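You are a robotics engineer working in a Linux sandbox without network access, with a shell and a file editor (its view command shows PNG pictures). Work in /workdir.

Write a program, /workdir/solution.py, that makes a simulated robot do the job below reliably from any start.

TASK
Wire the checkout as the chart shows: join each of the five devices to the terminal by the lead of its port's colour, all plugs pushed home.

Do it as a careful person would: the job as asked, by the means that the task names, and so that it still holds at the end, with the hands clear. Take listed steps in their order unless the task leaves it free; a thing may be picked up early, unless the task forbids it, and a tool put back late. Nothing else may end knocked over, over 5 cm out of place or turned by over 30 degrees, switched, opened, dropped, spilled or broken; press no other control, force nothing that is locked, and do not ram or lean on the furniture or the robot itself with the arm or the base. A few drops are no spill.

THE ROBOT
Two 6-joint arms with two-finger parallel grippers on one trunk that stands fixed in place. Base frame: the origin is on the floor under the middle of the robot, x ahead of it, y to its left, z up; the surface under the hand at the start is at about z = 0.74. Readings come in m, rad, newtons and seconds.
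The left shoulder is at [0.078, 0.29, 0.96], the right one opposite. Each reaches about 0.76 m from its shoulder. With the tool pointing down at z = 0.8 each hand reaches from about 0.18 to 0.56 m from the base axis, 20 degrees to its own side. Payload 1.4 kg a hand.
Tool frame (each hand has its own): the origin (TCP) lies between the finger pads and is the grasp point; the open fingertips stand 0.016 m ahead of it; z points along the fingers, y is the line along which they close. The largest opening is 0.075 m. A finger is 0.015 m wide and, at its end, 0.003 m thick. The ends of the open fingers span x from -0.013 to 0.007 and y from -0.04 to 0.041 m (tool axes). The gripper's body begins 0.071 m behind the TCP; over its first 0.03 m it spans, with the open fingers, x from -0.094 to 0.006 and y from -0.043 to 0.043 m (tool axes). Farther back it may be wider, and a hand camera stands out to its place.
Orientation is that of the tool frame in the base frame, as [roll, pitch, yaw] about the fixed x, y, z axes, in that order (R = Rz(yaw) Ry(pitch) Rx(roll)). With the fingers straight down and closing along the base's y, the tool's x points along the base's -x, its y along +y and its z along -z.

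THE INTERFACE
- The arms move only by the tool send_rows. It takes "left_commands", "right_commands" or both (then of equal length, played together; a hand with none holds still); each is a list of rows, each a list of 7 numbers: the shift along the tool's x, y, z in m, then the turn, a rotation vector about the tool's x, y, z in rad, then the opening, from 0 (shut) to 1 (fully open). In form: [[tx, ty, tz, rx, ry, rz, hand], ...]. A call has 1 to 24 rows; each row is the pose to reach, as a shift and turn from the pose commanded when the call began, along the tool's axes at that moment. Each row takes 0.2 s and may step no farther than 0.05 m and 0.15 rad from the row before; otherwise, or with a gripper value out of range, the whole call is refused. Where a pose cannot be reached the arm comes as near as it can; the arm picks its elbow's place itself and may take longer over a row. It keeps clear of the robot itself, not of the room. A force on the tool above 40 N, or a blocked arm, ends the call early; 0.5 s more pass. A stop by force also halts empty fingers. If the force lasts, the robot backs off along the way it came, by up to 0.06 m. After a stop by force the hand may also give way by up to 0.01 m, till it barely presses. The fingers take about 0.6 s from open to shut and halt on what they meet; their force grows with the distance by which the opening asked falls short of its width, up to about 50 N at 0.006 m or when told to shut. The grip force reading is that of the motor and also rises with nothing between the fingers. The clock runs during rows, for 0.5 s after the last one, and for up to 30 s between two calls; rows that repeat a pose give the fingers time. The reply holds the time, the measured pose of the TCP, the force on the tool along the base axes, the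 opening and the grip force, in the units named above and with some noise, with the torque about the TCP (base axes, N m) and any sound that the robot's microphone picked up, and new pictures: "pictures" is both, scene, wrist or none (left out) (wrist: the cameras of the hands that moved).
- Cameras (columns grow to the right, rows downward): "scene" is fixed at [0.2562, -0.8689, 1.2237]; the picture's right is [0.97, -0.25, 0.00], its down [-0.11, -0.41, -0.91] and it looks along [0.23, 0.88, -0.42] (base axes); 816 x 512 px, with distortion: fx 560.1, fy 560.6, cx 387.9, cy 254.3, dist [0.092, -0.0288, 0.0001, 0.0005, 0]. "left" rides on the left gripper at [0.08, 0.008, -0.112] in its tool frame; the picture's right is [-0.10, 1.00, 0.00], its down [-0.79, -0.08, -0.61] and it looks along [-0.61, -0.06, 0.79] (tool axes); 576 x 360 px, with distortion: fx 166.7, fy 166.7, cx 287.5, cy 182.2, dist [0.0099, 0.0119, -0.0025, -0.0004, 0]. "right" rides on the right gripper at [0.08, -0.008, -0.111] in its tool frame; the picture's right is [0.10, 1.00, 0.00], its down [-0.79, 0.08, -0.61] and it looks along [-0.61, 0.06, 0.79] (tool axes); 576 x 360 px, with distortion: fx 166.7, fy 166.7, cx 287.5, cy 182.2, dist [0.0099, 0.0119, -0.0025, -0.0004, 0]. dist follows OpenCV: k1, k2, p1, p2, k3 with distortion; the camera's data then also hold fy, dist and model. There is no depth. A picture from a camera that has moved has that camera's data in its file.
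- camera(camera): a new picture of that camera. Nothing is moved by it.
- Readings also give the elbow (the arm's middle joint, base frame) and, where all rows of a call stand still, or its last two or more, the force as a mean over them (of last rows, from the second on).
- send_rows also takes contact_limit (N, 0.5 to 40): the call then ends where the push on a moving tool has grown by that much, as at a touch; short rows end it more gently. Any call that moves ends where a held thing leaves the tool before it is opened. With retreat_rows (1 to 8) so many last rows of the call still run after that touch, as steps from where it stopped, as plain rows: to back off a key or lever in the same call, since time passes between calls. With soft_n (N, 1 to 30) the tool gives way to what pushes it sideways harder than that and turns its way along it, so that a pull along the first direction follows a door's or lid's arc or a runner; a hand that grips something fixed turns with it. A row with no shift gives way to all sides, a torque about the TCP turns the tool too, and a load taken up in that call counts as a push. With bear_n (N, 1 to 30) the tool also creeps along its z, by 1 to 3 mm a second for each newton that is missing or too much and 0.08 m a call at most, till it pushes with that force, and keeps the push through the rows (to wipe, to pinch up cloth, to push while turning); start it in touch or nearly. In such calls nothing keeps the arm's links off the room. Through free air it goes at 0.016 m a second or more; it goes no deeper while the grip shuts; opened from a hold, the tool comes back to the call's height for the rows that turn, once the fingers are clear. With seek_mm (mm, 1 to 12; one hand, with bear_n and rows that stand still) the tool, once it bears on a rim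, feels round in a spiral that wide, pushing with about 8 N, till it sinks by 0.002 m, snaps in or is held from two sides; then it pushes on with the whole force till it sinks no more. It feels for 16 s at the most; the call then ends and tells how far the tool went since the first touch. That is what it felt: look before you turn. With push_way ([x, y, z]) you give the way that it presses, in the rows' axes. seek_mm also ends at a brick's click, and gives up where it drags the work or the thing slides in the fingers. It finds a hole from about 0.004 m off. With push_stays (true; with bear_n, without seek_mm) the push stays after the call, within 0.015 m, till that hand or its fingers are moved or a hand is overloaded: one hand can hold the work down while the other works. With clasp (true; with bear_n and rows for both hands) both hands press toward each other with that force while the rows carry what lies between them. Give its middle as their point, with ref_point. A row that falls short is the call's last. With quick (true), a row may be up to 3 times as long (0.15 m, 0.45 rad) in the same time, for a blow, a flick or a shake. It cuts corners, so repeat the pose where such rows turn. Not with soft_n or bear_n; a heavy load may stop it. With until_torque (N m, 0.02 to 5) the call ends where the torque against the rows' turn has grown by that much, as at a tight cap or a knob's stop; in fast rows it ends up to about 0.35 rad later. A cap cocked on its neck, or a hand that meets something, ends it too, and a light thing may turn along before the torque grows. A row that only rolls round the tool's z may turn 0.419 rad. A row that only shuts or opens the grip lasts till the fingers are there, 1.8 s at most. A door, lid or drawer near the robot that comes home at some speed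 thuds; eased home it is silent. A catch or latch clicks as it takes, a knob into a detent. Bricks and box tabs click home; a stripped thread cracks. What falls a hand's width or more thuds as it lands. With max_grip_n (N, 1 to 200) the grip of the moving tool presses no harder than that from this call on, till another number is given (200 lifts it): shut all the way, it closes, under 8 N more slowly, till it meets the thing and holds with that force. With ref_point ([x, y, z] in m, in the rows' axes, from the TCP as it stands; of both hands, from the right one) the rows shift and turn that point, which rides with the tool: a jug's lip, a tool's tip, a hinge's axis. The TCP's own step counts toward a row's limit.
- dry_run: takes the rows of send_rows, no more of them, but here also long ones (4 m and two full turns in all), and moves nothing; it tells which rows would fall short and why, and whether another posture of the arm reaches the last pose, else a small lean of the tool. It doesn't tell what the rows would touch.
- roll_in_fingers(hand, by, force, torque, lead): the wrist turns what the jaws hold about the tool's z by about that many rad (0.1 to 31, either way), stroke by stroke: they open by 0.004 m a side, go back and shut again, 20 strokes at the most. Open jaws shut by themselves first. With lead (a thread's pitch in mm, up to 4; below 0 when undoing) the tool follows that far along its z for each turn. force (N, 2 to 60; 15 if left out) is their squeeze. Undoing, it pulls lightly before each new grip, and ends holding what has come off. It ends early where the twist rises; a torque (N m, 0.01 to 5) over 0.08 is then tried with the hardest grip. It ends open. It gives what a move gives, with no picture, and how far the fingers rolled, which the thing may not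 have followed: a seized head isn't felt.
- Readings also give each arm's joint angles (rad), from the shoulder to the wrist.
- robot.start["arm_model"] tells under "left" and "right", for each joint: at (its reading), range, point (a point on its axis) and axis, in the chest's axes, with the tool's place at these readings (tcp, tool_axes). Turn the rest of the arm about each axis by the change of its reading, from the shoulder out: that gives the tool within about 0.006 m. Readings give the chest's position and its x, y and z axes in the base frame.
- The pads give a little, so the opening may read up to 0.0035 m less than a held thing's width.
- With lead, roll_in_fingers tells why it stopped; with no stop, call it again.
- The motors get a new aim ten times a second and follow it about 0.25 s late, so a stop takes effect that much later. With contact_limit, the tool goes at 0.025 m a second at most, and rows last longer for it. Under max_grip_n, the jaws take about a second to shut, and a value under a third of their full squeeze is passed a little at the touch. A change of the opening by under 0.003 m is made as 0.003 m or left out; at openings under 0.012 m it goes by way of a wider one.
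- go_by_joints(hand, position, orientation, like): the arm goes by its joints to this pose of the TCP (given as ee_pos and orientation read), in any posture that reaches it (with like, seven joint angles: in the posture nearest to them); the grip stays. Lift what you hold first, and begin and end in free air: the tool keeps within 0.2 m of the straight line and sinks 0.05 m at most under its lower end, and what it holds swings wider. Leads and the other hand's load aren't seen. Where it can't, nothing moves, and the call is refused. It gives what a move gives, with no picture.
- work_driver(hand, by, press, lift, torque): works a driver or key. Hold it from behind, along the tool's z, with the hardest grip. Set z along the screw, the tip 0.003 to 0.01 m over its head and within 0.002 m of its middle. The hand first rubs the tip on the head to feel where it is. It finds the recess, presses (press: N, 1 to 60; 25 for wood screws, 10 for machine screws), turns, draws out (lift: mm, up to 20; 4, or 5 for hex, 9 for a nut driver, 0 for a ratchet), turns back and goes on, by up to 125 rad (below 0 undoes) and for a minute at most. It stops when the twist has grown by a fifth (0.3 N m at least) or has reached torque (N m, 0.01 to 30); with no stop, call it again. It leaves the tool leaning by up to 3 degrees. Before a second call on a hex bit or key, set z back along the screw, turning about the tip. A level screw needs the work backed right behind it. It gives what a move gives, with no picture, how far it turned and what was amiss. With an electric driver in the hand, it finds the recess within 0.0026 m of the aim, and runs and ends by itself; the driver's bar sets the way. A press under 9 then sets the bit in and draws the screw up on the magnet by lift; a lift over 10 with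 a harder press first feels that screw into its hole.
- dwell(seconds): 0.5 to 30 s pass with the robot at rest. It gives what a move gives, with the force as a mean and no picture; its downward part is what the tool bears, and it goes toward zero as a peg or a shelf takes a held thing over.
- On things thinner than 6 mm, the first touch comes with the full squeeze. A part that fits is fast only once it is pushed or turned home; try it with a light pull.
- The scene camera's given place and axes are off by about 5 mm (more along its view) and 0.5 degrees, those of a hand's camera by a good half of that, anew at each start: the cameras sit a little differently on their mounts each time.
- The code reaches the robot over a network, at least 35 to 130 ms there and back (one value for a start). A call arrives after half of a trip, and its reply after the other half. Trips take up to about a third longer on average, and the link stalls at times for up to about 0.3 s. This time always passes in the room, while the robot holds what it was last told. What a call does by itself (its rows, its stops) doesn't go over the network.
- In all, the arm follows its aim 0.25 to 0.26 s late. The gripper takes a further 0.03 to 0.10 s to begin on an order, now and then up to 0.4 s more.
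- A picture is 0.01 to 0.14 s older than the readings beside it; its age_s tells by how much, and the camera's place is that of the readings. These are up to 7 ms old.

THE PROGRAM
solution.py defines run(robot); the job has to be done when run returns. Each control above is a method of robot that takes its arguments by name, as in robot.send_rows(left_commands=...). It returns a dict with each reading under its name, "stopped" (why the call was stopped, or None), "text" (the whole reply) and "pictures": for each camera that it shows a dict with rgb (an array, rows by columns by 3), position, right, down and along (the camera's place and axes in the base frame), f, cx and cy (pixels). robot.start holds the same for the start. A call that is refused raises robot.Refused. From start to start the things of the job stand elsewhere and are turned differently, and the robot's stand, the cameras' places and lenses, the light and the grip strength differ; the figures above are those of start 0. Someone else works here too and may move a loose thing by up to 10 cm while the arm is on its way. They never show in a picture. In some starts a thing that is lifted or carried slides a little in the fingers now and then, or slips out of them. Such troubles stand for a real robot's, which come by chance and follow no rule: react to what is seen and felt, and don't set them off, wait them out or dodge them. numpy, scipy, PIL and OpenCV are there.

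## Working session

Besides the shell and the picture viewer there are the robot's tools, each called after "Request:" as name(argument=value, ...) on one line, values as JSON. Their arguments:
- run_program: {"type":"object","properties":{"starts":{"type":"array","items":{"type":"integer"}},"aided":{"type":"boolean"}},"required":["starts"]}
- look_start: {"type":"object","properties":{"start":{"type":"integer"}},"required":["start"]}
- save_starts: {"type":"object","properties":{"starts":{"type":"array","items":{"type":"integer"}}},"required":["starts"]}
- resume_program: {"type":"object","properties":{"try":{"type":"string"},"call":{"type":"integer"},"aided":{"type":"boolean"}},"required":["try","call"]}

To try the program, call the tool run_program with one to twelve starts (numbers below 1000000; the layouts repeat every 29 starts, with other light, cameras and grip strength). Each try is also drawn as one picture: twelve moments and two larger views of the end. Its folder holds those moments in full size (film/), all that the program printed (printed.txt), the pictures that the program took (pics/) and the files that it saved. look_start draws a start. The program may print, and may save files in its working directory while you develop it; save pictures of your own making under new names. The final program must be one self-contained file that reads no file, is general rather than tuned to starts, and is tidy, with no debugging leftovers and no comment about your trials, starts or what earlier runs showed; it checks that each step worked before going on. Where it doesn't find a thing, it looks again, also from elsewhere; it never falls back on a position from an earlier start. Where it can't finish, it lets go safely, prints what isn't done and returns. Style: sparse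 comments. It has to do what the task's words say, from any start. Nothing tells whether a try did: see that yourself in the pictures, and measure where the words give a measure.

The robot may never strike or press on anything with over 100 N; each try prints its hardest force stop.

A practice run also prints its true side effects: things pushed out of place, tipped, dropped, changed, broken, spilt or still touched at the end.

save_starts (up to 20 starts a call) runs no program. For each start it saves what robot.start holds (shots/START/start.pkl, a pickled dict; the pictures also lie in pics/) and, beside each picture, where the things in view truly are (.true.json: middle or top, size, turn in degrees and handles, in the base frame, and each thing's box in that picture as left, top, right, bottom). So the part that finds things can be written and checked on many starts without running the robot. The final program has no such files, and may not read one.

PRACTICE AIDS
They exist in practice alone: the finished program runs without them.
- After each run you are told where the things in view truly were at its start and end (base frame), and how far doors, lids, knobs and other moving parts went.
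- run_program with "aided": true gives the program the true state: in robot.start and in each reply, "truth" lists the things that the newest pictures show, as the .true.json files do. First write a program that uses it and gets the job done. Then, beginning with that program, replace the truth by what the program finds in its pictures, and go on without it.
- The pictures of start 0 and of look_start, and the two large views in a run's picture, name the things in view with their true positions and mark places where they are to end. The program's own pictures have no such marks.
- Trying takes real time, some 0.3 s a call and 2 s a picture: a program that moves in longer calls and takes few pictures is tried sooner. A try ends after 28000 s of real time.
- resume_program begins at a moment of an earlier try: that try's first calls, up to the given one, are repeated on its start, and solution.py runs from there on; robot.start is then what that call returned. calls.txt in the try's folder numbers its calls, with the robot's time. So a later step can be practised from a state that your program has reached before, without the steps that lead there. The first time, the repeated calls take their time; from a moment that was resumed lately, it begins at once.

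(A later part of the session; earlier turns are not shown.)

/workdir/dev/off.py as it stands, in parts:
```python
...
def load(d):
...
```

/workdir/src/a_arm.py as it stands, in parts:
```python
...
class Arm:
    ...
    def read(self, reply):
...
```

```bash
cd /workdir; cat src/d_job.py
```

```text
class Grip:
    """A way to take a plug by its sides: the arm, the fingers' tilt, and whether the hand faces the cable."""

    def __init__(self, arm, tilt, flip=0.0):
        self.arm, self.tilt, self.flip = arm, tilt, flip
        self.inserts = tilt >= TILT and not flip

    def pose(self, middle, yaw, lift=0.0):
        R = hand_axes(yaw + self.flip, self.tilt)
        return middle - 0.016 * R[:, 2] + (lift - 0.003) * UP, R


class Hold:
    """A plug in a hand, kept in the frame of that hand's camera."""

    def __init__(self, view, plug):
        self.arm, self.colour, self.width = view.arm, plug.colour, view.opening
        self.take(view, plug)

    def take(self, view, plug):
        self.middle, self.axes = (plug.middle - view.eye) @ view.R, view.R.T @ plug.axes

    def plug(self):
        eye, R = self.arm.camera(self.arm.angles())
        return Plug(self.colour, eye + R @ self.middle, R @ self.axes)

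    def pose_for(self, middle, yaw):
        """The hand's pose that holds the plug level at a point."""
        plug = self.plug()
        p, R = self.arm.pose()
        swing = turn(yaw * UP) @ plug.axes.T
        return middle + swing @ (p - plug.middle), swing @ R


class Hands:
    """Looking, taking, carrying and plugging in."""

    def __init__(self, robot):
        self.arms = [Arm(robot, "left"), Arm(robot, "right")]
        self.row = Row(self.arms)
        self.active = None

    def travel(self, arm, p, R, height=0.85):
        """Move an empty hand over the leads to a pose, with the other one out of the way."""
        if arm is not self.active:
            self.stow(self.arms[arm is self.arms[0]])
            self.active = arm
        start, axes = arm.pose()
        swing = np.linalg.norm(turn_between(axes, R))
        if np.linalg.norm((p - start)[:2]) > 0.015 or swing > 0.3:
            if start[2] < height - 0.01:
                arm.move(np.r_[start[:2], height], axes)
            if swing > 2:
                between = np.r_[(start + p)[:2] / 2, max(height, start[2])]
                arm.move(between, hand_axes(np.arctan2(*(between - arm.shoulder)[1::-1]), 0.2))
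            if p[2] < height - 0.01:
                arm.move(np.r_[p[:2], height], R)
        arm.move(p, R)

    def stow(self, arm):
        start, axes = arm.pose()
        rest = np.array([0.33, 0.36 * arm.side, 0.97])
        if np.linalg.norm(start - rest) > 0.03:
            if start[2] < 0.86:
                arm.move(np.r_[start[:2], 0.88], axes)
            arm.move(rest, hand_axes(0.0, 0.35))

    def look(self, arm, rough=False):
        view = arm.picture()
        view.good = self.row.register(view, rough)
        note("look", view)  #D
        return view

    def best_arm(self, p, R):
        return max(self.arms, key=lambda arm: min(arm.ease(p, R), 0.15) + 0.01 * (arm is self.active))

    def reachable(self, arm, place, depth, z, yaw, tilt):
        """The pose in front of the row, or the nearest one along the row that the arm can take."""
        R = hand_axes(self.row.yaw + yaw, tilt)
        for shift in sorted(np.arange(-0.3, 0.31, 0.03), key=abs):
            p = self.row.point(place + shift, depth, z)
            if arm.ease(p, R) > 0.05:
                return p, R
        return None

    def look_down(self, place, depth, z=0.88):
        """A picture of the counter round a spot, from as nearly above it as an arm can get."""
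        row = self.row
        for tilt, back in ((0.0, 0.0), (0.0, -0.05), (0.25, 0.0), (0.25, 0.06)):
            p, R = row.point(place, depth + back - 0.01, z), hand_axes(row.yaw, tilt)
            arm = self.best_arm(p, R)
            if arm.ease(p, R) > 0.03:
                break
        pose = self.reachable(arm, place, depth + back - 0.01, z, 0.0, tilt)
        if not pose:
            raise Trouble("a part of the counter is out of sight")
        arm.grip = 0.0
        self.travel(arm, *pose)
        return self.look(arm)

    def find_row(self):
        for radius, z in ((0.32, 0.88), (0.37, 0.87), (0.29, 0.84)):
            for arm, yaw in zip(self.arms * 2, (0.0, 0.0, 0.75, -0.75)):
                arm.grip = 0.0
                p = (radius + 0.07 * abs(yaw)) * heading(yaw + 0.2 * arm.side * (yaw == 0)) + z * UP
                self.travel(arm, p, hand_axes(yaw, 0.5))
                view = arm.picture()
                if self.row.begin(view):
                    return view
        raise Trouble("the ports were not found")

    def survey(self):
        """Find the ten ports, and let both arms learn their errors from them."""
        row = self.row
        first = self.find_row()
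        place = row.spot(first.tcp)[0]
        stands = [(0.0, 0.17, 0.85, 0.0, 0.55), (0.05, 0.14, 0.83, 0.3, 0.6), (0.12, 0.12, 0.86, -0.3, 0.4)]
        for arm in sorted(self.arms, key=lambda arm: arm is not first.arm):
            arm.grip = 0.0
            for shift, depth, z, yaw, tilt in stands:
                pose = self.reachable(arm, place + shift * arm.side, depth, z, yaw * arm.side, tilt)
                if pose:
                    self.travel(arm, *pose, height=z)
                    view = self.look(arm, rough=True)
                    if view.good:
                        row.discover(view)
        for lap in range(4):
            places = np.linspace(row.places.min() - 0.03, row.places.max() + 0.03, 5 + lap % 2)
            for i, place in enumerate(places if self.active.side < 0 else places[::-1]):
                yaw, tilt = 0.25 * (-1) ** (i + lap), 0.5 + 0.12 * (i % 2)
                arm = self.best_arm(row.point(place, 0.09, 0.82), hand_axes(row.yaw + yaw, tilt))
                pose = self.reachable(arm, place, 0.09, 0.82, yaw, tilt)
                if pose:
                    self.travel(arm, *pose, height=0.82)
                    row.discover(self.look(arm, rough=True))
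            for view in row.views:
                row.discover(view)
                row.measure(view, 0.004)
            complete = row.prune()
            row.adjust(3)
            if complete:
                return
        raise Trouble("not all ports were found")

    def fits(self, grip, middle, yaw, margin=0.0):
        """Whether a grip can be taken on a plug at that place, clear of the devices and the plugs in them."""
        row, arm = self.row, grip.arm
        p, R = grip.pose(middle, yaw)
        fingers = np.array([[x, y * side, z] for side in (-1, 1) for x, y, z in FINGER])
        parts = p + np.vstack([fingers, arm.mount[0] + box_corners(0.018)]) @ R.T
        place, depth = row.spot(parts).T
        beside = (place < row.places.min() - 0.07) | (place > row.places.max() + 0.08)
        if np.any((depth < 0.001) & (parts[:, 2] < DEVICE_TOP) & ~beside):
            return False
        for port in row.ports:
            if port.filled and np.any((np.abs(place - row.place(port)) < 0.011) & (depth < 0.04) & (parts[:, 2] < 0.79)):
                return False
        return min(arm.ease(p + lift * UP, R) for lift in (0.0, 0.06)) > margin

    def grips(self, middle, yaw, margin=0.0):
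        """The ways to take a plug at that place, those with which it can be plugged in first."""
        arms = sorted(self.arms, key=lambda arm: -arm.ease(*Grip(arm, TILT).pose(middle, yaw)))
        ways = (Grip(arm, tilt, flip) for flip in (0.0, np.pi) for tilt in (TILT, 0.72, 0.3, 0.0) for arm in arms)
        return (grip for grip in ways if self.fits(grip, middle, yaw, margin))

    def serves(self, grip, port, margin=0.0):
        pose = grip.pose(self.row.seat(port).middle, self.row.yaw)
        return grip.inserts and grip.arm.ease(*pose) > margin

    def hover(self, grip, plug):
        """Look at a loose plug from close above it. Gives the plug as it lies now, and the view."""
        arm = grip.arm
        arm.grip = OPEN / 0.075
        p, R = grip.pose(plug.middle, plug.yaw, 0.07)
        self.travel(arm, p, R, height=p[2] if arm.pose()[0][2] < 0.84 else 0.85)
        view = self.look(arm)
        near = [new for new in find_plugs(view, self.row, plug.colour) if np.linalg.norm(new.middle - plug.middle) < 0.025]
        same = fit_plug(view, self.row, plug, LYING * 0.4)
        if same.score > 0.45 and all(np.linalg.norm(new.middle - same.middle) > 0.015 for new in near):
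            return same, view
        if not near:
            raise Trouble(f"the {plug.colour} plug is not where it was seen")
        return min(near, key=lambda new: np.linalg.norm(new.middle - plug.middle)), view

    def grasp(self, grip, plug, lift=0.0):
        arm, row, colour = grip.arm, self.row, plug.colour
        arm.move(*grip.pose(plug.middle, plug.yaw, 0.032))
        view = self.look(arm)
        plug = fit_plug(view, row, plug, LYING * [0.2, 0.5, 1, 1, 1, 0.3])
        note("low", plug)  #D
        if plug.score < 0.35:
            raise Trouble(f"the {colour} plug is not where it was seen")
        if cable_at(view, plug, (-0.012, 0.008), COLOURS):
            lift = 0.003
        p, R = grip.pose(plug.middle, plug.yaw, lift)  #D
        if np.linalg.norm(arm.lower(*grip.pose(plug.middle, plug.yaw, lift))) > 0.006:
            raise Trouble(f"the fingers did not get round the {colour} plug")
        arm.set_grip(0.0)
        view = self.look(arm)
        note("shut", arm, p, lift)  #D
        if not 0.0162 < arm.opening < 0.0188:
            raise Trouble(f"the {colour} plug was not gripped squarely")
        across = view.tool[:, 1]
        middle = plug.middle + across * ((view.tcp - plug.middle) @ across)
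        plug = Plug(colour, middle, turn((np.arctan2(-across[0], across[1]) - grip.flip) * UP))
        hold = Hold(view, plug)
        plug = fit_plug(view, row, plug, GRIPPED)
        note("hold", hold, plug)  #D
        hold.take(view, plug)
        return hold

    def back_out(self, hold, grip):
        """Draw the held plug back along the counter, from under a cable."""
        plug = hold.plug()
        for back in (0.04, 0.025):
            if self.fits(grip, plug.middle - back * plug.axes[:, 0], plug.yaw):
                p, R = hold.arm.pose()
                return hold.arm.move(p - back * plug.axes[:, 0] + 0.002 * UP, R, 0.01)

    def check(self, hold):
        """Look at the held plug. Tells whether it is still where it was in the fingers."""
        view = self.look(hold.arm)
        same = fit_plug(view, self.row, hold.plug(), CARRIED)
        note("check", hold, same)  #D
        if same.score > 0.6:
            return True
        shifts = [(x, 0, z) for x in (-0.005, 0, 0.005) for z in (-0.003, 0, 0.003)]
        slid = best_fit(view, self.row, hold.plug(), ASKEW, shifts)
        note("slid", hold, slid)  #D
        if slid.score > same.score + 0.25:
            hold.take(view, slid)
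            return False
        return same.score > 0.25

    def carry(self, hold, grip, place, depth, yaw):
        """Bring the held plug over the others to above a spot. A loose lead is towed well out from the ports."""
        row, plug = self.row, hold.plug()
        start, now = row.spot(plug.middle)
        stops = [(start, max(now, 0.045), plug.yaw)]
        if len(row.free(hold.colour)) == 2 and abs(place - start) > 0.15:
            for lane in np.arange(0.18, 0.1, -0.02):
                lanes = [(start + (place - start) * share, lane, yaw) for share in (0.2, 0.9)]
                if all(self.fits(grip, row.point(s, d, CARRY_Z), yaw) for s, d, _ in lanes):
                    stops += lanes
                    break
        for s, d, angle in stops + [(place, depth, yaw)]:
            hold.arm.move(*hold.pose_for(row.point(s, d, CARRY_Z), angle), 0.02)

    def lay(self, hold, grip, place, depth, yaw):
        self.carry(hold, grip, place, depth, yaw)
        p, R = hold.pose_for(self.row.point(place, depth, LEVEL), yaw)
        hold.arm.move(p + 0.02 * UP, R, 0.012)
        hold.arm.lower(p, R)

    def insert(self, hold, grip, port, fussy=False):
        row, arm = self.row, hold.arm
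        place, depth = row.place(port), 0.032 + BODY[0] + PIN[port.colour]
        self.carry(hold, grip, place + 0.03 * np.sign(row.spot(arm.shoulder)[0] - place), depth, row.yaw)
        if not self.check(hold) and fussy:
            raise Trouble(f"the {hold.colour} plug is askew in the fingers")
        arm.move(*hold.pose_for(row.point(place, depth, CARRY_Z), row.yaw), 0.02)
        for aim in AIMS + [0, 0.0004]:
            arm.move(*self.toward(hold, port, np.r_[-0.028, aim]), 0.01)
            self.approach(hold, port, aim)
            if self.press(hold, port):
                return
        raise Trouble(f"the {hold.colour} plug did not go in")

    def offset(self, hold, port):
        """The plug's tip from the port's middle: inward, along the row and up."""
        return (hold.plug().tip - self.row.middle(port)) @ turn(self.row.yaw * UP)

    def toward(self, hold, port, offset):
        seat = self.row.seat(port)
        return hold.pose_for(seat.middle + seat.axes @ (offset - [PIN[port.colour], 0, 0]), seat.yaw)

    def approach(self, hold, port, aim):
        """Step up to the port until the tip enters or stalls. Steady steps keep the joints' friction on one side."""
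        arm, looked, stalls = hold.arm, False, 0
        for _ in range(24):
            if not looked and self.offset(hold, port)[0] > -0.013:
                looked = self.look(arm)
            depth = self.offset(hold, port)[0]
            if depth > 0.004 or stalls == 3:
                break
            arm.shift(*self.toward(hold, port, np.r_[depth + (0.006 if depth < -0.009 else 0.003), aim]), 0.8)
            stalls = stalls + 1 if depth > -0.005 and self.offset(hold, port)[0] < depth + 0.0007 else 0
            note("step", self, hold, port)  #D

    def press(self, hold, port):
        """Push ever harder, as long as the plug is in the port's mouth. Tells whether it is home."""
        arm, home = hold.arm, PIN[port.colour]
        arm.heard.discard("snap")
        for force, needed in ((6, -0.005), (12, -0.003), (22, 0.002), (26, home - 0.007), (30, home - 0.007)):
            offset = self.offset(hold, port)
            if "snap" in arm.heard or offset[0] < needed:
                break
            q = arm.angles()
            travel = arm.solve(*self.toward(hold, port, offset + [0.002, 0, 0]), q)[0] - q
            arm.pulse(hold.plug().tip, force * self.row.inward, travel)
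            note("lean", self, hold, port, force)  #D
        arm.relax()
        note("end", self, hold, port)  #D
        port.filled = "snap" in arm.heard or self.offset(hold, port)[0] > home - 0.001
        return port.filled

    def let_go(self, arm):
        arm.set_grip(0.027)
        p, R = arm.pose()
        back = 0.003 * self.row.inward * (self.row.spot(p)[1] < 0.035)
        arm.move(p + 0.03 * UP - back, R, 0.01)
        arm.move(p + 0.07 * UP - back, R)


def cable_at(view, plug, span, colours):
    """Whether a lead of one of these colours lies beside a plug, along that stretch of it."""
    x, y = np.meshgrid(np.arange(*span, 0.002), np.outer([-1, 1], np.linspace(0.014, 0.02, 4)))
    points = plug.middle + np.dstack([x, y, np.full(x.shape, -0.004)]) @ plug.axes.T
    seen = view.sees(points) & (points[..., 2] < PORT_Z)
    return any(np.any(view.sample(points, colour_mask(view, colour))[seen] > 0.6) for colour in colours)
```

```bash
cd /workdir; cat src/e_plan.py; cat src/z_dev.py; cat dev/m.py dev/mk.sh dev/ev.sh dev/ed.py
```

```text
class Job(Hands):
    """Decides what to take next, and where to put it."""

    def __init__(self, robot):
        super().__init__(robot)
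        self.counter = None
        self.failures = dict.fromkeys(COLOURS, 0)
        self.shifted = dict.fromkeys(COLOURS, 0)

    def scan(self, place, depth):
        self.counter.update(self.look_down(place, depth))
        note("plugs", self)  #D

    def search(self, colour, near=None):
        """Look, from ever farther off, until all loose plugs of a colour are known."""
        row, counter = self.row, self.counter
        if near is None:
            cells = counter.spots[counter.owner == colour]
            near = np.median(cells, 0) if len(cells) else np.array([row.places.mean(), 0.12])
        near = np.array([near[0], np.clip(near[1], 0.08, 0.19)])
        shifts = [(0, 0), (0.08, -0.04), (-0.08, -0.04), (0.05, 0.07), (-0.05, 0.07)]
        shifts += [(side * far, 0) for far in (0.18, 0.32, 0.46, 0.6) for side in (1, -1)]
        for i, (place, depth) in enumerate(near + shifts):
            if not counter.missing(colour) or i == 5 and counter.plugs[colour]:
                break
            if row.places.min() - 0.17 < place < row.places.max() + 0.17:
                self.scan(place, min(depth, 0.2))

    def order(self):
        """The leads still to be wired: one that is begun, then those with the shortest way."""
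        row = self.row

        def rank(colour):
            ports = np.mean([row.place(port) for port in row.of_colour(colour)])
            way = [abs(np.mean([row.spot(plug.middle)[0] for plug in self.counter.plugs[colour]] or [9]) - ports)]
            return self.failures[colour] // 4, len(row.free(colour)), way[0] - 0.3 * abs(np.diff(
                [row.place(port) for port in row.of_colour(colour)])[0])

        return sorted((colour for colour in COLOURS if row.free(colour) and self.failures[colour] < 12), key=rank)

    def handle(self, grip, plug, action):
        """Take a loose plug and do something with it, provided that it lies as it was thought to."""
        row, known = self.row, self.counter.plugs[plug.colour]
        others = [other for other in known if other is not plug]
        known.clear()
        seen, view = self.hover(grip, plug)
        if np.linalg.norm(seen.middle - plug.middle) > 0.015 or abs(wrap(seen.yaw - plug.yaw)) > 0.3:
            known += others + [seen]
            return
        wired = {port.colour for port in row.ports if port.filled} - {plug.colour}
        place, depth = self.hold_and(grip, seen, action, cable_at(view, seen, (-0.01, 0.045), wired))
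        self.search(plug.colour, (place + 0.07 * np.sign(row.spot(seen.middle)[0] - place), max(depth, 0.13)))

    def hold_and(self, grip, plug, action, covered=False):
        """Grasp, act and let go, whatever happens. Gives the spot where the hand let go."""
        arm, hold = grip.arm, None
        try:
            hold = self.grasp(grip, plug, 0.002 * (self.failures[plug.colour] % 2))
            if covered:
                note("covered")  #D
                self.back_out(hold, grip)
            action(hold)
        except Trouble as trouble:
            note("trouble", trouble)  #D
            if hold and abs(arm.opening - hold.width) < 0.003:
                self.give_up(hold, grip)
            raise
        finally:
            spot = self.row.spot(arm.pose()[0])
            self.let_go(arm)
        return spot

    def give_up(self, hold, grip):
        """Draw a plug back from the row and lay it down."""
        plug = hold.plug()
        if self.row.spot(plug.tip)[1] < 0.015:
            p, R = hold.arm.pose()
            hold.arm.move(p - 0.03 * self.row.inward, R, 0.01)
        place, depth = self.row.spot(plug.middle)
        spot = self.find_spot(plug, grip, lambda spots: 0.0)
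        self.lay(hold, grip, *(spot or (place, max(depth, 0.09), plug.yaw)))

    def find_spot(self, plug, grip, dislike, port=None):
        """The cheapest spot to lay a plug on with this grip; with a port, one from which it can be plugged in."""
        row, counter = self.row, self.counter
        spots, room = counter.spots[::4, ::4], counter.room(plug.colour)[::4, ::4]
        cost = np.linalg.norm(spots - row.spot(plug.middle), axis=-1) + dislike(spots)
        cost += 8 * np.maximum(0.032 - room, 0) + 3 * np.maximum(spots[..., 1] - 0.17, 0) + 9 * (spots[..., 1] < 0.07)
        for other in row.of_colour(plug.colour):
            if other.filled:
                cost += 5 * np.maximum(np.linalg.norm(spots - [row.place(other), 0], axis=-1) - 0.19, 0)
        for other in counter.plugs[plug.colour]:
            if other is not plug:
                cost += 5 * np.maximum(0.06 - np.linalg.norm(spots - row.spot(other.middle), axis=-1), 0)
        options = sorted((cost[i, j] + 0.06 * abs(angle), *spots[i, j], row.yaw + angle)
                         for i, j in np.argwhere(cost < 0.8) for angle in (0.0, 0.5, -0.5, 1.0, -1.0)
                         if abs(wrap(row.yaw + angle - plug.yaw)) < 2)
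        takers = [Grip(arm, tilt) for arm in self.arms for tilt in (TILT, 0.72)]
        takers = [taker for taker in takers if port is None or self.serves(taker, port, 0.02)]
        for _, place, depth, yaw in options:
            middle = row.point(place, depth, LEVEL)
            if self.fits(grip, middle, yaw, 0.03) and any(self.fits(taker, middle, yaw, 0.1) for taker in takers):
                return place, depth, yaw
        return None

    def shift(self, plug, dislike, port=None):
        """Lay a plug elsewhere."""
        self.shifted[plug.colour] += 1
        for grip in self.grips(plug.middle, plug.yaw):
            spot = self.find_spot(plug, grip, dislike, port)
            if spot:
                note("shift", self, plug, grip, spot)  #D
                return self.handle(grip, plug, lambda hold: self.lay(hold, grip, *spot))
        raise Trouble(f"the {plug.colour} plug cannot be moved")

    def clear_way(self, colour, order):
        """Move one plug from where this lead is going to lie. Tells whether there was one."""
        row, counter = self.row, self.counter
        blockers = [plug for other in order if other != colour and self.shifted[other] < 5
                    for plug in counter.plugs[other] if counter.cover(colour, row.spot(plug.middle)) < 1]
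        if not blockers:
            return False
        plug = max(blockers, key=lambda plug: row.spot(plug.middle)[1])
        earlier = order[1:order.index(plug.colour)]
        self.shift(plug, lambda spots: 9.0 * (counter.cover(colour, spots) < 1.17)
                   + 0.08 * np.any([counter.cover(other, spots) < 1.17 for other in earlier], 0))
        return True

    def wire(self, colour):
        """Plug in one plug of a lead, or bring it within reach of the arm that can."""
        row = self.row
        plugs = sorted(self.counter.plugs[colour], key=lambda plug: row.spot(plug.middle)[0])
        ports = row.free(colour)
        if not plugs:
            raise Trouble(f"no {colour} plug was found")
        pairs = list(zip(plugs * 2, ports))
        leftward = np.mean([row.place(port) - row.spot(plug.middle)[0] for plug, port in pairs]) > 0
        if leftward != (self.failures[colour] % 4 > 1):
            pairs.reverse()
        for plug, port in pairs:
            grips = list(self.grips(plug.middle, plug.yaw))
            for grip in grips:
                if self.serves(grip, port) and abs(wrap(plug.yaw - row.yaw)) < 2:
                    note("wire", self, plug, grip, port)  #D
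                    return self.handle(grip, plug, lambda hold: self.insert(hold, grip, port, self.failures[colour] % 3 < 2))
            if grips and self.shifted[colour] < 12:
                return self.shift(plug, lambda spots: 0.5 * np.abs(spots[..., 0] - row.place(port)), port)
        raise Trouble(f"the {colour} plug is out of reach")

    def look_at_seat(self, place):
        """A close picture of the plugs round a place of the row, with landmarks if that can be had."""
        row, view = self.row, None
        for tilt, depth, near in ((0.15, 0.03, 0.01), (0.4, 0.045, 0.01), (0.6, 0.06, 0.04), (0.6, 0.07, 0.3)):
            arm = self.best_arm(row.point(place, depth, 0.832), hand_axes(row.yaw, tilt))
            pose = self.reachable(arm, place, depth, 0.832, 0.0, tilt)
            if pose and abs(row.spot(pose[0])[0] - place) < near:
                arm.grip = 0.0
                self.travel(arm, *pose, height=0.832)
                view = self.look(arm)
                if len(view.marks) >= 2:
                    break
        if view is None:
            raise Trouble("a port is out of sight")
        return view

    def inspect(self, ports):
        """See which of these ports hold a plug, and push home one that stands out. Tells whether all was as thought."""
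        row, view, proud, right = self.row, None, [], True
        way = -self.active.side
        for port in sorted(ports, key=lambda port: way * row.place(port)):
            seat = row.seat(port)
            if view is None or abs((view.eye - seat.middle) @ row.along) > 0.06:
                view = self.look_at_seat(row.place(port) + 0.025 * way)
            plug = best_fit(view, row, seat, SEATED, [(-out, 0, 0) for out in (0.0, 0.005, 0.01)])
            note("seat", self, port, plug)  #D
            there = plug.score > 0.4
            if there and (seat.middle - plug.middle) @ row.inward > 0.0025:
                proud.append((port, plug))
            right &= there == port.filled
            port.filled = there
        for port, plug in proud:
            self.push_home(port, plug)
        return right and not proud

    def push_home(self, port, plug):
        port.filled = False
        grip = next((grip for grip in self.grips(plug.middle, plug.yaw) if self.serves(grip, port)), None)
        if not grip:
            raise Trouble(f"the {port.colour} plug is out of reach")
        note("wire", self, plug, grip, port)  #D

        def action(hold):
            if not self.press(hold, port):
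                hold.arm.move(*self.toward(hold, port, np.array([-0.028, 0, 0])), 0.01)
                self.insert(hold, grip, port)

        grip.arm.grip = OPEN / 0.075
        self.travel(grip.arm, *grip.pose(plug.middle, plug.yaw, 0.05), height=0.83)
        self.hold_and(grip, plug, action)

    def step(self, order):
        """Do the next thing. Tells whether nothing is left to do."""
        row = self.row
        if not order or any("pop" in arm.heard for arm in self.arms):
            for arm in self.arms:
                arm.heard.clear()
            return self.inspect([port for port in row.ports if port.filled]) and not order
        colour = order[0]
        self.search(colour)
        if self.counter.missing(colour) and self.failures[colour] % 2:
            self.inspect(row.of_colour(colour))
        if row.free(colour) and not self.clear_way(colour, order):
            self.wire(colour)
        return False

    def work(self):
        row = self.row
        self.survey()
        self.counter = Counter(row)
        places = np.linspace(row.places.min() - 0.05, row.places.max() + 0.05, 5)
        for place in places if self.active.side < 0 else places[::-1]:
            self.scan(place, 0.15)
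        for colour in COLOURS:
            self.search(colour)
        for _ in range(70):
            order = self.order()
            if sum(self.failures.values()) > 7: break  #D
            try:
                if self.step(order):
                    break
            except Trouble as trouble:
                note("TROUBLE", trouble)  #D
                if order:
                    self.failures[order[0]] += 1
        for arm in self.arms:
            self.stow(arm)




import pickle, time, traceback
np.set_printoptions(precision=4, suppress=True, linewidth=170)
LOG = []; EV = []
class Rec:
    def __init__(s, robot):
        s.robot = robot; s.Refused = robot.Refused; s.start = robot.start; LOG.append(robot.start); s.n = 0; s.last = robot.start; s.truth = robot.start.get('truth', [])
    def send_rows(s, **k):
        r = s.robot.send_rows(**k); s.n += 1; r['call'] = s.n; r['args'] = k; LOG.append(r); s.last = r
        if r.get('truth') and r.get('pictures'): s.truth = r['truth']
        if s.n > 1500: raise RuntimeError('cap')
        if r['stopped']: print(s.n, '  STOPPED', r['stopped'][:70])
        if 'heard' in r['text']: print(s.n, '  ', heard(r))
        return r
    def camera(s, **k):
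        s.n += 1; r = s.robot.camera(**k); LOG.append(dict(call=s.n)); return r
def mm(x): return np.round(np.array(x) * 1000, 1)
def heard(r): return [l for l in r['text'].split('\n') if 'heard' in l]
def note(tag, *a):
    n = REC.n
    if tag == 'look':
        v = a[0]; v.call = n; v.reply = {k: x for k, x in REC.last.items() if k != 'pictures'}; v.command = v.arm.command
        print(n, 'look', v.arm.name, len(v.marks), mm(v.slack))
    elif tag == 'plugs':
        j = a[0]; print(n, 'plugs', ' '.join(c[0] + ':' + ','.join('(%.0f %.0f %.0f)' % (*j.row.spot(p.middle) * 1000, np.degrees(wrap(p.yaw - j.row.yaw))) for p in ps) for c, ps in j.counter.plugs.items()))
    elif tag == 'low': print(n, 'low', a[0].middle, round(np.degrees(a[0].yaw), 1), round(a[0].score, 2))
    elif tag == 'shut': print(n, 'shut', mm(a[0].pose()[0] - a[1]), a[0].opening, 'lift', a[2])
    elif tag in ('shift', 'wire'):
        j, p, g, t = a; print(n, '====', tag, p.colour, mm(j.row.spot(p.middle)), round(np.degrees(wrap(p.yaw - j.row.yaw))), g.arm.name, g.tilt, round(g.flip), '->', (mm(t[:2]), round(np.degrees(t[2] - j.row.yaw))) if tag == 'shift' else mm(j.row.place(t)), 't', REC.last['t'])
    elif tag == 'seat':
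        j, port, p = a; s = j.row.seat(port); print(n, 'seat', port.colour, mm(j.row.place(port)), mm((p.middle - s.middle) @ s.axes), round(p.score, 2))
    elif tag in ('hold', 'check', 'slid'):
        h, p = a; o = h.plug(); P, R = h.arm.pose()
        print(n, tag, 'moved', mm((p.middle - o.middle) @ o.axes), np.degrees(o.axes.T @ turn_between(o.axes, p.axes)).round(1), 'tip', mm((p.tip - o.tip) @ o.axes), 'score %.2f' % p.score, 'from tcp', mm((p.middle - P) @ p.axes), 'pitch %.1f' % np.degrees(p.axes[2, 0]))
    elif tag in ('step', 'lean', 'end'):
        j, h, port = a[:3]; e = np.degrees(turn_between(turn(j.row.yaw * UP), h.plug().axes)).round(1); pl = h.plug()
        T = [t for t in REC.last.get('truth', []) if t['name'] == port.colour + ' plug']
        t = min(T, key=lambda t: np.linalg.norm(t['centre'] - pl.middle)) if T else None
        EV.append((n, tag, port.colour, j.row.place(port), h.arm.name, j.offset(h, port), pl.middle, pl.axes, t, a[3:], 'snap' in h.arm.heard))
        print(n, ' ', tag, mm(j.offset(h, port)), e, *a[3:], *((mm(t['centre']), t['yaw'], t['tilt']) if t else ()))
    else: print(n, tag, *a)
def save(job):
    for a in job.arms: a.robot = None
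    for v in job.row.views: v.rgb = np.clip(v.rgb * 0.7 + 0.5, 0, 255).astype(np.uint8)
    def plain(o): return {k: x for k, x in o.__dict__.items() if k not in ('arm', 'marks', 'robot')}
    for r in LOG[1:]:
        for k, p in r.get('pictures', {}).items(): p['rgb'] = None
    pickle.dump(dict(log=LOG, ev=EV, arms=[plain(a) for a in job.arms], row=(job.row.yaw, job.row.distance, job.row.places), ports=[plain(p) for p in job.row.ports],
        views=[dict(plain(v), side=v.arm.name, marks=[(job.row.ports.index(m[0]), *m[1:]) for m in v.marks]) for v in job.row.views]), open('log.pkl', 'wb'))
def run(robot):
    global REC
    REC = Rec(robot); job = Job(REC)
    try: main(job)
    except Exception: traceback.print_exc(); print(traceback.format_exc())
    print('cpu', time.process_time(), 'FILLED', sum(p.filled for p in job.row.ports), job.failures); save(job)
def main(job): job.work()
#!/bin/bash
cd /workdir; cat src/[a-e]_*.py src/z_dev.py $1 > solution.py; python3 -m py_compile solution.py
#!/bin/bash
# events of a run: ev.sh run [from] [to]
f=runs/$1/notes.txt; [ -f $f ] || f=runs/$1/printed.txt
grep -E "====|  end|TROUBLE|slid|pop|STOPPED" $f | grep -v "^ " | awk -v a=${2:-0} -v b=${3:-99999} '$1>=a && $1<=b' | sed -e 's/array//; s/stopped in row//; s/the commanded pos.*//' | cut -c1-135
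def sub(f,a,b):
    s=open(f).read(); assert s.count(a)==1,(f,a,s.count(a)); open(f,'w').write(s.replace(a,b))
def cut(f,a,b,new):
    s=open(f).read(); i=s.index(a); j=s.index(b,i) if b else len(s); open(f,'w').write(s[:i]+new+s[j:])
A='src/a_arm.py'; B='src/b_view.py'; C='src/c_plug.py'; D='src/d_job.py'; E='src/e_plan.py'; Z='src/z_dev.py'
```

```bash
cd /workdir; cp -r src src_022; python3 - <<'E'
exec(open('dev/ed.py').read())
s=open(Z).read()
s=s.replace("LOG = []; EV = []\n","LOG = []; EV = []\nNOTES = open('notes.txt', 'w')\ndef say(*a): print(*a, file=NOTES, flush=True)\n")
head,rest=s.split("class Rec:",1)
body,run=rest.split("def run(robot):",1)
body=body.replace("print(","say(")
open(Z,'w').write(head+"class Rec:"+body+"def run(robot):"+run)
E
dev/ev.sh 022_start6; cat dev/p1.py dev/v1.py dev/s1.py dev/off.py
```

```text
42 ==== shift red [34.9 86.3] -1 left 0.6 0 -> (([ 55.4, 160. ]), 0) t 63.8
70 ==== shift green [255.1  68.7] -34 left 0.6 0 -> (([311.4,  96. ]), 0) t 94.0
99 ==== wire blue [187.9  85.8] -10 left 0.6 0 -> 248.2 t 125.0
136   end [12.7 -0.7  0.5] [-0.1 -1.  -0.1] [511. 245. 774.] -90.0 91
141 ==== wire blue [137.4  92.1] -46 left 0.6 0 -> 38.9 t 170.5
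175   end [13.   1.1  0.7] [-0.5 -0.9  0.2] [511.  36. 774.] -90.0 91
178 ==== shift red [-72.   88.9] 8 right 0.6 0 -> (([-40.6, 128. ]), 0) t 213.7
210   STOPPED  3 (left hand): the arm was blocked; 
210 TROUBLE the left arm was stopped:  3 (left hand): the arm was blocked; 
219 ==== wire white [-71.9  22.1] 0 right 0.6 0 -> -70.2 t 264.6
232 TROUBLE the white plug was not gripped squarely
232 ==== wire white [-106.4  159. ] 19 right 0.6 0 -> -70.0 t 278.0
247 slid moved [-0.9 -0.3  4.7] [  0.4 -25.9   0.4] tip [-3.9 -0.1 17.7] score 0.77 from tcp [ 5.7 -0.7 -9.1] pitch 25.6
266   end [15.9 -0.4  0.5] [ 0.3 -0.4 -0.1] [511. -72. 774.] -90.0 90
269 ==== wire red [ 61.7 154.9] 17 left 0.6 0 -> 145.4 t 318.1
310   end [12.5  0.4 -0.3] [-0.4 -0.1 -0.2] [509. 143. 774.] -90.0 90
315 ==== wire red [-9.1 99.2] 47 right 0.6 0 -> 73.9 t 370.5
331 TROUBLE the red plug was not gripped squarely
334 ==== wire red [-6.1 75. ] -37 left 0.6 0 -> 74.2 t 393.5
369   end [14.   0.6 -1.3] [-0.4 -0.1 -0.1] [509.  72. 774.] -91.0 90
372 ==== wire yellow [-262.7  171.8] 25 right 0.6 0 -> 1.8 t 439.0
411   end [11.4 -0.6 -0. ] [ 0.2 -0.4 -0.2] [509.   0. 774.] -90.0 90
416 ==== wire yellow [-139.9  155. ] -62 right 0.6 0 -> -223.0 t 490.5
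450   end [12.4 -0.1  0.3] [ 0.2 -0.6 -0. ] [ 509. -225.  774.] -90.0 90
453 ==== shift green [312.8  90.8] 3 left 0.6 0 -> (([183.4, 112. ]), 0) t 534.6
481 ==== wire green [183.9 115.5] -5 right 0.72 0 -> -142.1 t 565.8
490 TROUBLE the green plug is not where it was seen
494 ==== shift green [174.4 118.3] -11 left 0.6 0 -> (([167.4, 112. ]), 0) t 586.1
520 ==== wire green [166.7 114.5] -3 right 0.6 0 -> -142.0 t 612.8
542 slid moved [-2.1 -1.1  3. ] [ 0.5 -8.9  0.5] tip [-2.4 -0.9  6.9] score 0.71 from tcp [11.9 -0.4 -9.7] pitch 9.5
558   STOPPED  10 (right hand): the arm was blocked; 
559   end [ 8.4 -0.8  3.3] [ 0.1  0.8 -0.3] [ 500. -146.  781.] -90.0 89
573   STOPPED  9 (right hand): the arm was blocked; 
574   end [ 7.9 -0.7  5.7] [-0.1 -0.4 -0. ] [ 500. -147.  783.] -89.0 91
585   STOPPED  10 (right hand): the arm was blocked; 
586   end [ 8.6 -0.9  3.8] [-0.2 -0.2  0.4] [ 500. -147.  781.] -89.0 90
601   STOPPED  9 (right hand): the arm was blocked; 
602   end [ 8.6 -2.2  4.5] [-0.  -0.5 -0.1] [ 500. -147.  781.] -89.0 91
615   STOPPED  9 (right hand): the arm was blocked; 
616   end [ 8.5 -0.9  6.1] [-0.1 -0.2  0. ] [ 500. -147.  784.] -89.0 90
627   STOPPED  10 (right hand): the arm was blocked; 
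628   end [ 9.  -1.1  3.7] [-0.3 -0.2  0.2] [ 500. -147.  780.] -89.0 90
633 ==== wire green [-49.  167.2] 90 right 0.6 0 -> -32.8 t 757.4
650 slid moved [ 0.7 -0.4  0.6] [-0.3 -6.2 -0. ] tip [ 0.6 -0.4  3.2] score 0.68 from tcp [ 11.2  -0.4 -14.9] pitch 9.7
667   STOPPED  10 (right hand): the arm was blocked; 
668   STOPPED  11 (right hand): the arm was blocked; 
669   end [  3.8 -11.9   1.7] [-0.8  0.7  0.1] [500. -48. 777.] -90.0 90
685   STOPPED  9 (right hand): the arm was blocked; 
686   end [ 3.7 -6.9 -3. ] [-1.4 -0.1  0.6] [500. -44. 772.] -89.0 90
703   STOPPED  10 (right hand): the arm was blocked; 
704   STOPPED  11 (right hand): the arm was blocked; 
705   end [ 4.  -9.8  2.8] [-0.6  0.6  0.1] [500. -46. 778.] -90.0 89
720   STOPPED  10 (right hand): the arm was blocked; 
721   STOPPED  11 (right hand): the arm was blocked; 
722   end [  3.6 -11.9  -0.1] [-0.9  0.3  0.1] [500. -48. 775.] -90.0 90
735   STOPPED  10 (right hand): the arm was blocked; 
736   end [ 3.7 -4.4 -0.7] [-1.5  0.7  0.7] [500. -42. 775.] -89.0 89
751   STOPPED  10 (right hand): the arm was blocked; 
752   STOPPED  11 (right hand): the arm was blocked; 
753   end [ 4.  -9.6  2.6] [-0.5  0.6  0. ] [500. -46. 778.] -90.0 89
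770   STOPPED  10 (right hand): the arm was blocked; 
771   end [ 3.8 -4.7 -0.4] [-1.4  0.6  0.8] [500. -42. 774.] -89.0 89
784   STOPPED  10 (right hand): the arm was blocked; 
785   end [ 4.3 -7.1 -3.8] [-0.6  0.3 -0.1] [500. -43. 771.] -90.0 89
798 TROUBLE the green plug did not go in
800 ==== wire green [-105.4   80.4] -2 right 0.6 0 -> -32.6 t 976.5
816 slid moved [ 1.5 -0.3  2.5] [ 0.5 -3.1  0.9] tip [1.5 0.  3.8] score 0.47 from tcp [-10.2  -0.3 -13.9] pitch 7.4
833 TROUBLE the right arm fell short
835 ==== wire green [-102.8   55.5] -1 right 0.6 0 -> -32.5 t 1012.6
851 slid moved [ 1.9 -0.2  8.5] [ 0.  -3.8 -0.7] tip [ 1.8 -0.5 10.2] score 0.78 from tcp [  1.4   0.7 -10. ] pitch 8.0
866 TROUBLE the green plug is askew in the fingers
868 TROUBLE the green plug is out of reach
exec(open('dev/off.py').read())
ims=[]; rows={}
for a in sys.argv[1:]:
    if '_' in a: run='runs/'+a; row=load(run); continue
    n=int(a); v=row.by[n]; c=v.project(v.tcp+0.016*v.tool[:,2]).astype(int)
    im=v.rgb[max(c[1]-150,0):max(c[1]-150,0)+180,c[0]-110:c[0]+110][::-1,::-1]
    im=cv2.resize(np.clip(im[...,::-1]*1.3,0,255).astype(np.uint8),(520,425),interpolation=cv2.INTER_CUBIC)
    cv2.putText(im,run[5:]+' '+str(n),(3,14),0,0.5,(0,255,255)); ims.append(im)
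while len(ims)%3: ims.append(ims[0]*0)
cv2.imwrite('tmp/a.png',np.vstack([np.hstack(ims[i:i+3]) for i in range(0,len(ims),3)]))
exec(open('dev/off.py').read())
row=load(sys.argv[1]); ims=[]
for p in row.ports: p.filled=False
for c in map(int,sys.argv[2:]):
    v=row.by[c]; im,f=top(v,row); t=time.time()
    for col in COLOURS:
        for p in find_plugs(v,row,col):
            cv2.arrowedLine(im,f(p.middle),f(p.tip),(255,0,255),1); cv2.putText(im,'%.2f'%p.score,f(p.middle-0.02*row.along),0,0.4,(255,255,255))
    print(time.time()-t); cv2.putText(im,str(c),(5,15),0,0.5,(0,255,255)); ims.append(im)
if len(ims)%2: ims.append(ims[0]*0)
cv2.imwrite('tmp/a.png',np.vstack([np.hstack(ims[i:i+2]) for i in range(0,len(ims),2)]))
exec(open('dev/off.py').read())
row=load(sys.argv[1]); ims=[]
for n in map(int,sys.argv[2:]):
    v=row.by[n]; im=np.clip(v.rgb[::-1,::-1,::-1]*1.3,0,255).astype(np.uint8).copy()
    c=np.array([575,359])-v.project(row.point(row.spot(v.eye)[0],0.02,PORT_Z)).astype(int)
    im=im[max(c[1]-70,0):c[1]+70,c[0]-130:c[0]+130]; im=cv2.resize(im,(780,420),interpolation=cv2.INTER_CUBIC)
    cv2.putText(im,str(n)+' eye '+str((row.spot(v.eye)*1000).round())+' %.3f'%v.eye[2]+' marks %d'%len(v.marks),(3,14),0,0.5,(0,255,255)); ims.append(im)
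if len(ims)%2: ims.append(ims[0]*0)
cv2.imwrite('tmp/a.png',np.vstack([np.hstack(ims[i:i+2]) for i in range(0,len(ims),2)]))
import sys,pickle,time,glob
for f in ('a_arm','b_view','c_plug','d_job','e_plan'): exec(open(f'src/{f}.py').read())
np.set_printoptions(precision=4,suppress=True,linewidth=170)
class Rb:
    def __init__(s,st): s.start=st
def resid(row):
    o={0.0:[],LABEL:[]}
    for v in row.views:
        for i,h,px,sp in v.marks: o[h].append(px-v.project(row.middle(i)+h*UP))
    return {k:(len(x),np.median(np.abs(x),0)*1.48,np.std(x,0)) for k,x in o.items() if x}
def replay(d):
    L=pickle.load(open(d+'/log.pkl','rb')); rb=Rb(L[0])
    A=[Arm(rb,'left'),Arm(rb,'right')]; row=Row(A); n={'left':0,'right':0}
    for r in L[2:]:
        for a in A: a.read(r)
        for a in A:
            if a.name in r.get('pictures',{}):
                v=View(a,r['pictures'][a.name]); v.reply=r
                if not row.ports: row.begin(v); continue
                n[a.name]+=1
                if row.register(v,n[a.name]<5) and n[a.name]<12: row.discover(v)
    print(row.prune(),resid(row)); row.adjust(); row.truth=L[0].get('truth')
    return row

def load(d):
    D=pickle.load(open(d+'/log.pkl','rb')); rb=Rb(D['log'][0]); A=[Arm(rb,'left'),Arm(rb,'right')]
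    for a,x in zip(A,D['arms']): a.__dict__.update(x)
    row=Row(A); row.yaw,row.distance,row.places=D['row']
    for x in D['ports']: p=Port(''); p.__dict__.update(x); row.ports.append(p)
    for x in D['views']:
        v=View.__new__(View); v.__dict__.update(x); v.arm=A[x['side']=='right']; v.rgb=v.rgb.astype(np.float32)/(0.7 if v.rgb.dtype==np.uint8 else 1); v.marks=[(row.ports[m[0]],*m[1:]) for m in x['marks']]; row.views.append(v)
    row.log=D['log']; row.by={getattr(v,'call',0):v for v in row.views}
    return row
def top(v,row,s0=-0.5,s1=0.45,d1=0.33,z=TABLE+0.008,cell=0.001):
    s,d=np.meshgrid(np.arange(s1,s0,-cell),np.arange(-0.04,d1,cell))
    P=row.point(s[...,None],d[...,None],z); im=v.sample(P)*np.where(v.sees(P),1,0.4)[...,None]
    return np.clip(im[...,::-1]*1.2,0,255).astype(np.uint8).copy(), (lambda p:(int((s1-row.spot(p)[0])/cell),int((row.spot(p)[1]+0.04)/cell)))
```

```bash
cd /workdir; ls runs/022_start6 runs/022_start6/film; cat runs/022_start9/printed.txt | cut -c1-200 | tail -40
```

```text
runs/022_start6:
calls.txt
film
film.png
log.pkl
pics
printed.txt
solution.py

runs/022_start6/film:
00_0s.png
01_37s.png
02_82s.png
03_117s.png
04_164s.png
05_255s.png
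06_351s.png
07_537s.png
08_628s.png
09_735s.png
10_913s.png
11_1049s.png
    ~~~~~~~~~~~^^^^^^^^^^^^
  File "solution.py", line 797, in travel
    arm.move(p, R)
    ~~~~~~~~^^^^^^
  File "solution.py", line 195, in move
    self.play_out(commands)
    ~~~~~~~~~~~~~^^^^^^^^^^
  File "solution.py", line 212, in play_out
    raise Trouble(f"the {self.name} arm was stopped: {reply['stopped']}")
<run_path>.Trouble: the left arm was stopped: stopped in row 4 (left hand): the arm was blocked; the commanded pose is now the measured one
Traceback (most recent call last):
  File "solution.py", line 1351, in run
    try: main(job)
         ~~~~^^^^^
  File "solution.py", line 1354, in main
    def main(job): job.work()
                   ~~~~~~~~^^
  File "solution.py", line 1283, in work
    self.search(colour)
    ~~~~~~~~~~~^^^^^^^^
  File "solution.py", line 1086, in search
    self.scan(place, min(depth, 0.2))
    ~~~~~~~~~^^^^^^^^^^^^^^^^^^^^^^^^
  File "solution.py", line 1070, in scan
    self.counter.update(self.look_down(place, depth))
                        ~~~~~~~~~~~~~~^^^^^^^^^^^^^^
  File "solution.py", line 837, in look_down
    self.travel(arm, *pose)
    ~~~~~~~~~~~^^^^^^^^^^^^
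  File "solution.py", line 797, in travel
    arm.move(p, R)
    ~~~~~~~~^^^^^^
  File "solution.py", line 195, in move
    self.play_out(commands)
    ~~~~~~~~~~~~~^^^^^^^^^^
  File "solution.py", line 212, in play_out
    raise Trouble(f"the {self.name} arm was stopped: {reply['stopped']}")
<run_path>.Trouble: the left arm was stopped: stopped in row 4 (left hand): the arm was blocked; the commanded pose is now the measured one

cpu 13.137861791 FILLED 0 {'red': 0, 'blue': 0, 'green': 0, 'yellow': 0, 'white': 0}
```

```bash
cd /workdir; cat > dev/c1.py <<'E'
# calls: c1.py run from to
exec(open('dev/off.py').read())
row=load('runs/'+sys.argv[1])
for r in row.log[1:]:
    if int(sys.argv[2])<=r['call']<=int(sys.argv[3]) and 'args' in r:
        s='left' if 'left_commands' in r['args'] else 'right'
        rows=r['args'][s+'_commands']
        print(r['call'],s[0],len(rows),np.round(rows[-1],3),'|',np.round(r[s+'_ee_pos'],3),np.round(r[s+'_joint angles'],2),np.round(r[s+'_force']),r[s+'_opening'],(r['stopped'] or '')[:50])
E
python3 dev/c1.py 022_start9 50 57; python3 dev/c1.py 022_start6 203 212; grep -n plugs runs/022_start9/printed.txt | cut -c1-250; python3 - <<'E'
import pickle,numpy as np
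D=pickle.load(open('/workdir/runs/022_start9/log.pkl','rb'))
print(D['log'][56]['text'])
for k,v in D['log'][0]['arm_model']['left'].items(): print(k,v)
for t in D['log'][0]['truth']: print(t['name'],t.get('centre'),t.get('yaw'))
E
```

```text
50 l 5 [ 0.111  0.123 -0.007 -0.01  -0.018  0.007  0.   ] | [0.386 0.385 0.881] [-0.22  0.44  0.    1.68  1.    1.59 -0.24] [8. 0. 1.] 0.0 
51 l 1 [0. 0. 0. 0. 0. 0. 0.] | [0.386 0.386 0.882] [-0.22  0.44  0.    1.68  1.    1.59 -0.24] [ 4.  0. -0.] 0.0 
52 l 3 [-0.001 -0.099 -0.002  0.014  0.002  0.005  0.   ] | [0.386 0.289 0.881] [0.04 0.41 0.   1.72 0.99 1.58 0.01] [7. 0. 0.] 0.0 
53 l 1 [0. 0. 0. 0. 0. 0. 0.] | [0.386 0.288 0.881] [0.04 0.42 0.   1.72 0.99 1.58 0.01] [4. 0. 1.] 0.0 
54 l 4 [-0.078  0.093  0.002 -0.005  0.004 -0.005  0.   ] | [0.466 0.377 0.888] [-0.16  0.74  0.    1.18  1.19  1.58 -0.18] [-10.  -2.  -2.] 0.0 
55 l 1 [0. 0. 0. 0. 0. 0. 0.] | [0.467 0.378 0.888] [-0.16  0.74  0.    1.17  1.19  1.58 -0.18] [-7. -2. -1.] 0.0 
56 l 4 [0.112 0.031 0.003 0.005 0.019 0.004 0.   ] | [0.383 0.401 0.881] [-0.26  0.47  0.    1.64  1.03  1.59 -0.3 ] [-6. -2. -1.] 0.0 stopped in row 4 (left hand): the arm was blocked;
203 r 2 [-0.03   0.001 -0.037 -0.008 -0.013  0.007  0.36 ] | [ 0.385 -0.036  0.837] [0.79 0.41 0.   1.98 0.25 2.   0.63] [-0.  0. -4.] 0.0266 
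204 r 1 [-0.011 -0.001 -0.015 -0.    -0.     0.     0.   ] | [ 0.386 -0.036  0.857] [0.79 0.38 0.   1.95 0.32 2.   0.63] [-0.  0. -3.] 0.0 
205 r 6 [-0.021 -0.075 -0.013 -0.015  0.599 -0.025  0.   ] | [ 0.396 -0.108  0.89 ] [0.49 0.58 0.   1.42 1.08 1.6  0.42] [-6. -2. -1.] 0.0 
206 r 1 [0. 0. 0. 0. 0. 0. 0.] | [ 0.396 -0.108  0.89 ] [0.49 0.58 0.   1.42 1.08 1.6  0.42] [-7. -2. -1.] 0.0 
207 r 8 [ 0.07  -0.249 -0.09   0.033 -0.313 -0.019  0.   ] | [ 0.345 -0.362  0.975] [-0.21 -0.1   0.    1.95  0.93  1.51 -0.28] [ 2.  2. -1.] 0.0 
208 l 4 [-0.067  0.009  0.122  0.022  0.355  0.017  0.   ] | [0.432 0.375 0.89 ] [-0.18  0.61  0.    1.38  1.14  1.56 -0.21] [-6. -0. -2.] 0.0 
209 l 1 [0. 0. 0. 0. 0. 0. 0.] | [0.433 0.375 0.89 ] [-0.18  0.61  0.    1.38  1.13  1.56 -0.21] [-7. -0. -1.] 0.0 
210 l 3 [ 0.097  0.027  0.007 -0.007  0.026  0.     0.   ] | [0.354 0.395 0.881] [-0.27  0.38  0.    1.77  1.01  1.57 -0.3 ] [-5. -1. -1.] 0.0 stopped in row 3 (left hand): the arm was blocked;
211 l 2 [-0.062 -0.026 -0.002 -0.011 -0.016  0.001  0.   ] | [0.418 0.369 0.883] [-0.17  0.56  0.    1.48  1.09  1.57 -0.2 ] [-6. -1. -1.] 0.0 
212 l 1 [0. 0. 0. 0. 0. 0. 0.] | [0.418 0.368 0.883] [-0.16  0.56  0.    1.48  1.09  1.57 -0.2 ] [-7. -1. -0.] 0.0 
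13:33 plugs r:(34 75 12) b:(86 90 -28),(182 41 -28) g: y: w:
15:35 plugs r:(-72 54 12),(33 75 12) b:(182 40 -26),(85 89 -27) g:(299 26 -32) y: w:
17:38 plugs r:(32 75 16),(-74 53 7) b:(85 89 -28),(181 40 -29) g:(301 26 -32) y:(-266 165 26) w:(-233 60 35),(-145 121 34)
19:40 plugs r:(33 75 15),(-73 54 17) b:(86 89 -28),(181 40 -29) g:(301 26 -32) y:(-264 165 25),(-361 120 26) w:(-233 60 35),(-144 121 36)
21:42 plugs r:(-74 54 13),(33 75 15) b:(86 89 -28),(181 40 -29) g:(301 26 -32) y:(-362 119 25),(-263 165 26) w:
23:45 plugs r:(-75 53 13),(33 74 15) b:(85 89 -27),(181 40 -30) g:(299 25 -32) y:(-362 119 25),(-264 164 26) w:
25:47 plugs r:(-75 53 13),(33 74 15) b:(183 42 -27),(85 89 -27) g:(300 27 -34) y:(-362 119 25),(-264 164 26) w:
27:49 plugs r:(33 75 12),(-75 53 13) b:(85 90 -27),(181 41 -29) g:(300 25 -33) y:(-362 119 25),(-264 164 26) w:
29:51 plugs r:(33 75 12),(-75 53 13) b:(182 40 -28),(85 90 -27) g:(299 25 -34) y:(-362 119 25),(-264 164 26) w:
31:53 plugs r:(33 75 13),(-75 53 13) b:(180 40 -28),(85 89 -28) g:(299 25 -34) y:(-362 119 25),(-264 164 26) w:
33:55 plugs r:(33 75 13),(-75 53 13) b:(182 41 -27),(85 89 -28) g:(300 26 -34) y:(-362 119 25),(-264 164 26) w:
t: 85.7
left_ee_pos: [0.3829, 0.4006, 0.881]
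left_orientation: [3.126, -0.007, 3.102]
left_force: [-6.2, -1.5, -1.2]
left_wrist_torque: [0.03, 0.0, -0.01]
left_opening: 0.0
left_gripper_force: 29.9
left_joint angles: [-0.257, 0.469, 0.0, 1.642, 1.033, 1.587, -0.297]
left_elbow: [0.1953, 0.3351, 1.1961]
right_ee_pos: [0.3276, -0.3669, 0.973]
right_orientation: [-3.126, 0.339, 3.107]
right_force: [-0.6, 0.8, -0.1]
right_wrist_torque: [0.01, 0.0, 0.05]
right_opening: 0.0
right_gripper_force: 42.6
right_joint angles: [-0.246, -0.133, 0.0, 1.972, 0.967, 1.517, -0.199]
right_elbow: [0.0463, -0.2961, 1.222]
left joints allow a turn about the tool's z of: [1.745, -2.443]
the left forearm leant on something, up to 14 N
chest position: [0.0, -0.0001, 0.9601]
chest axes: [[1.0, 0.0, 0.0], [0.0, 1.0, 0.0], [0.0, 0.0, 1.0]]
stops so far: 1
stopped in row 4 (left hand): the arm was blocked; the commanded pose is now the measured one
at [0.51924, 0.23108, 0.0, 1.49976, 1.40464, 1.56207, 0.514]
range [[-2.58309, 3.01942], [-1.53589, 2.05949], [0.0, 0.0], [0.03491, 3.05433], [-1.53589, 1.53589], [0.03491, 3.10669], [-2.05949, 2.05949]]
point [[0.06, 0.3, -0.0409], [0.0774, 0.2901, 0.0], [0.0774, 0.2901, 0.0], [0.1299, 0.2601, 0.257], [0.3481, 0.1353, 0.2772], [0.3828, 0.1155, 0.2034], [0.3486, 0.1347, 0.1679]]
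axis [[0.0, 0.0, -1.0], [0.4962, 0.8682, 0.0], [0.0, 0.0, 0.0], [0.4962, 0.8682, 0.0], [0.4962, 0.8682, 0.0], [0.8682, -0.4962, 0.0061], [-0.001, 0.0106, 0.9999]]
slides [False, False, False, False, False, False, False]
tcp [0.3047, 0.1336, 0.0368]
tool_axes [[-1.0, 0.0053, -0.001], [0.0053, 0.9999, -0.0106], [0.001, -0.0106, -0.9999]]
blue lead [0.429, 0.148, 0.743] None
blue plug [0.486, 0.179, 0.748] -117.0
blue plug [0.437, 0.083, 0.748] -117.0
red lead [0.427, -0.029, 0.743] None
red plug [0.45, 0.031, 0.748] -79.0
red plug [0.472, -0.075, 0.748] -78.0
green lead [0.501, 0.363, 0.743] None
green plug [0.559, 0.389, 0.748] -124.0
green plug [0.499, 0.299, 0.748] -124.0
yellow lead [0.35, -0.33, 0.743] None
yellow plug [0.358, -0.266, 0.748] -65.0
yellow plug [0.404, -0.364, 0.748] -65.0
white lead [0.405, -0.21, 0.743] None
white plug [0.404, -0.145, 0.748] -55.0
white plug [0.466, -0.234, 0.748] -55.0
orange t-shirt [0.461, -0.558, 0.766] None
```

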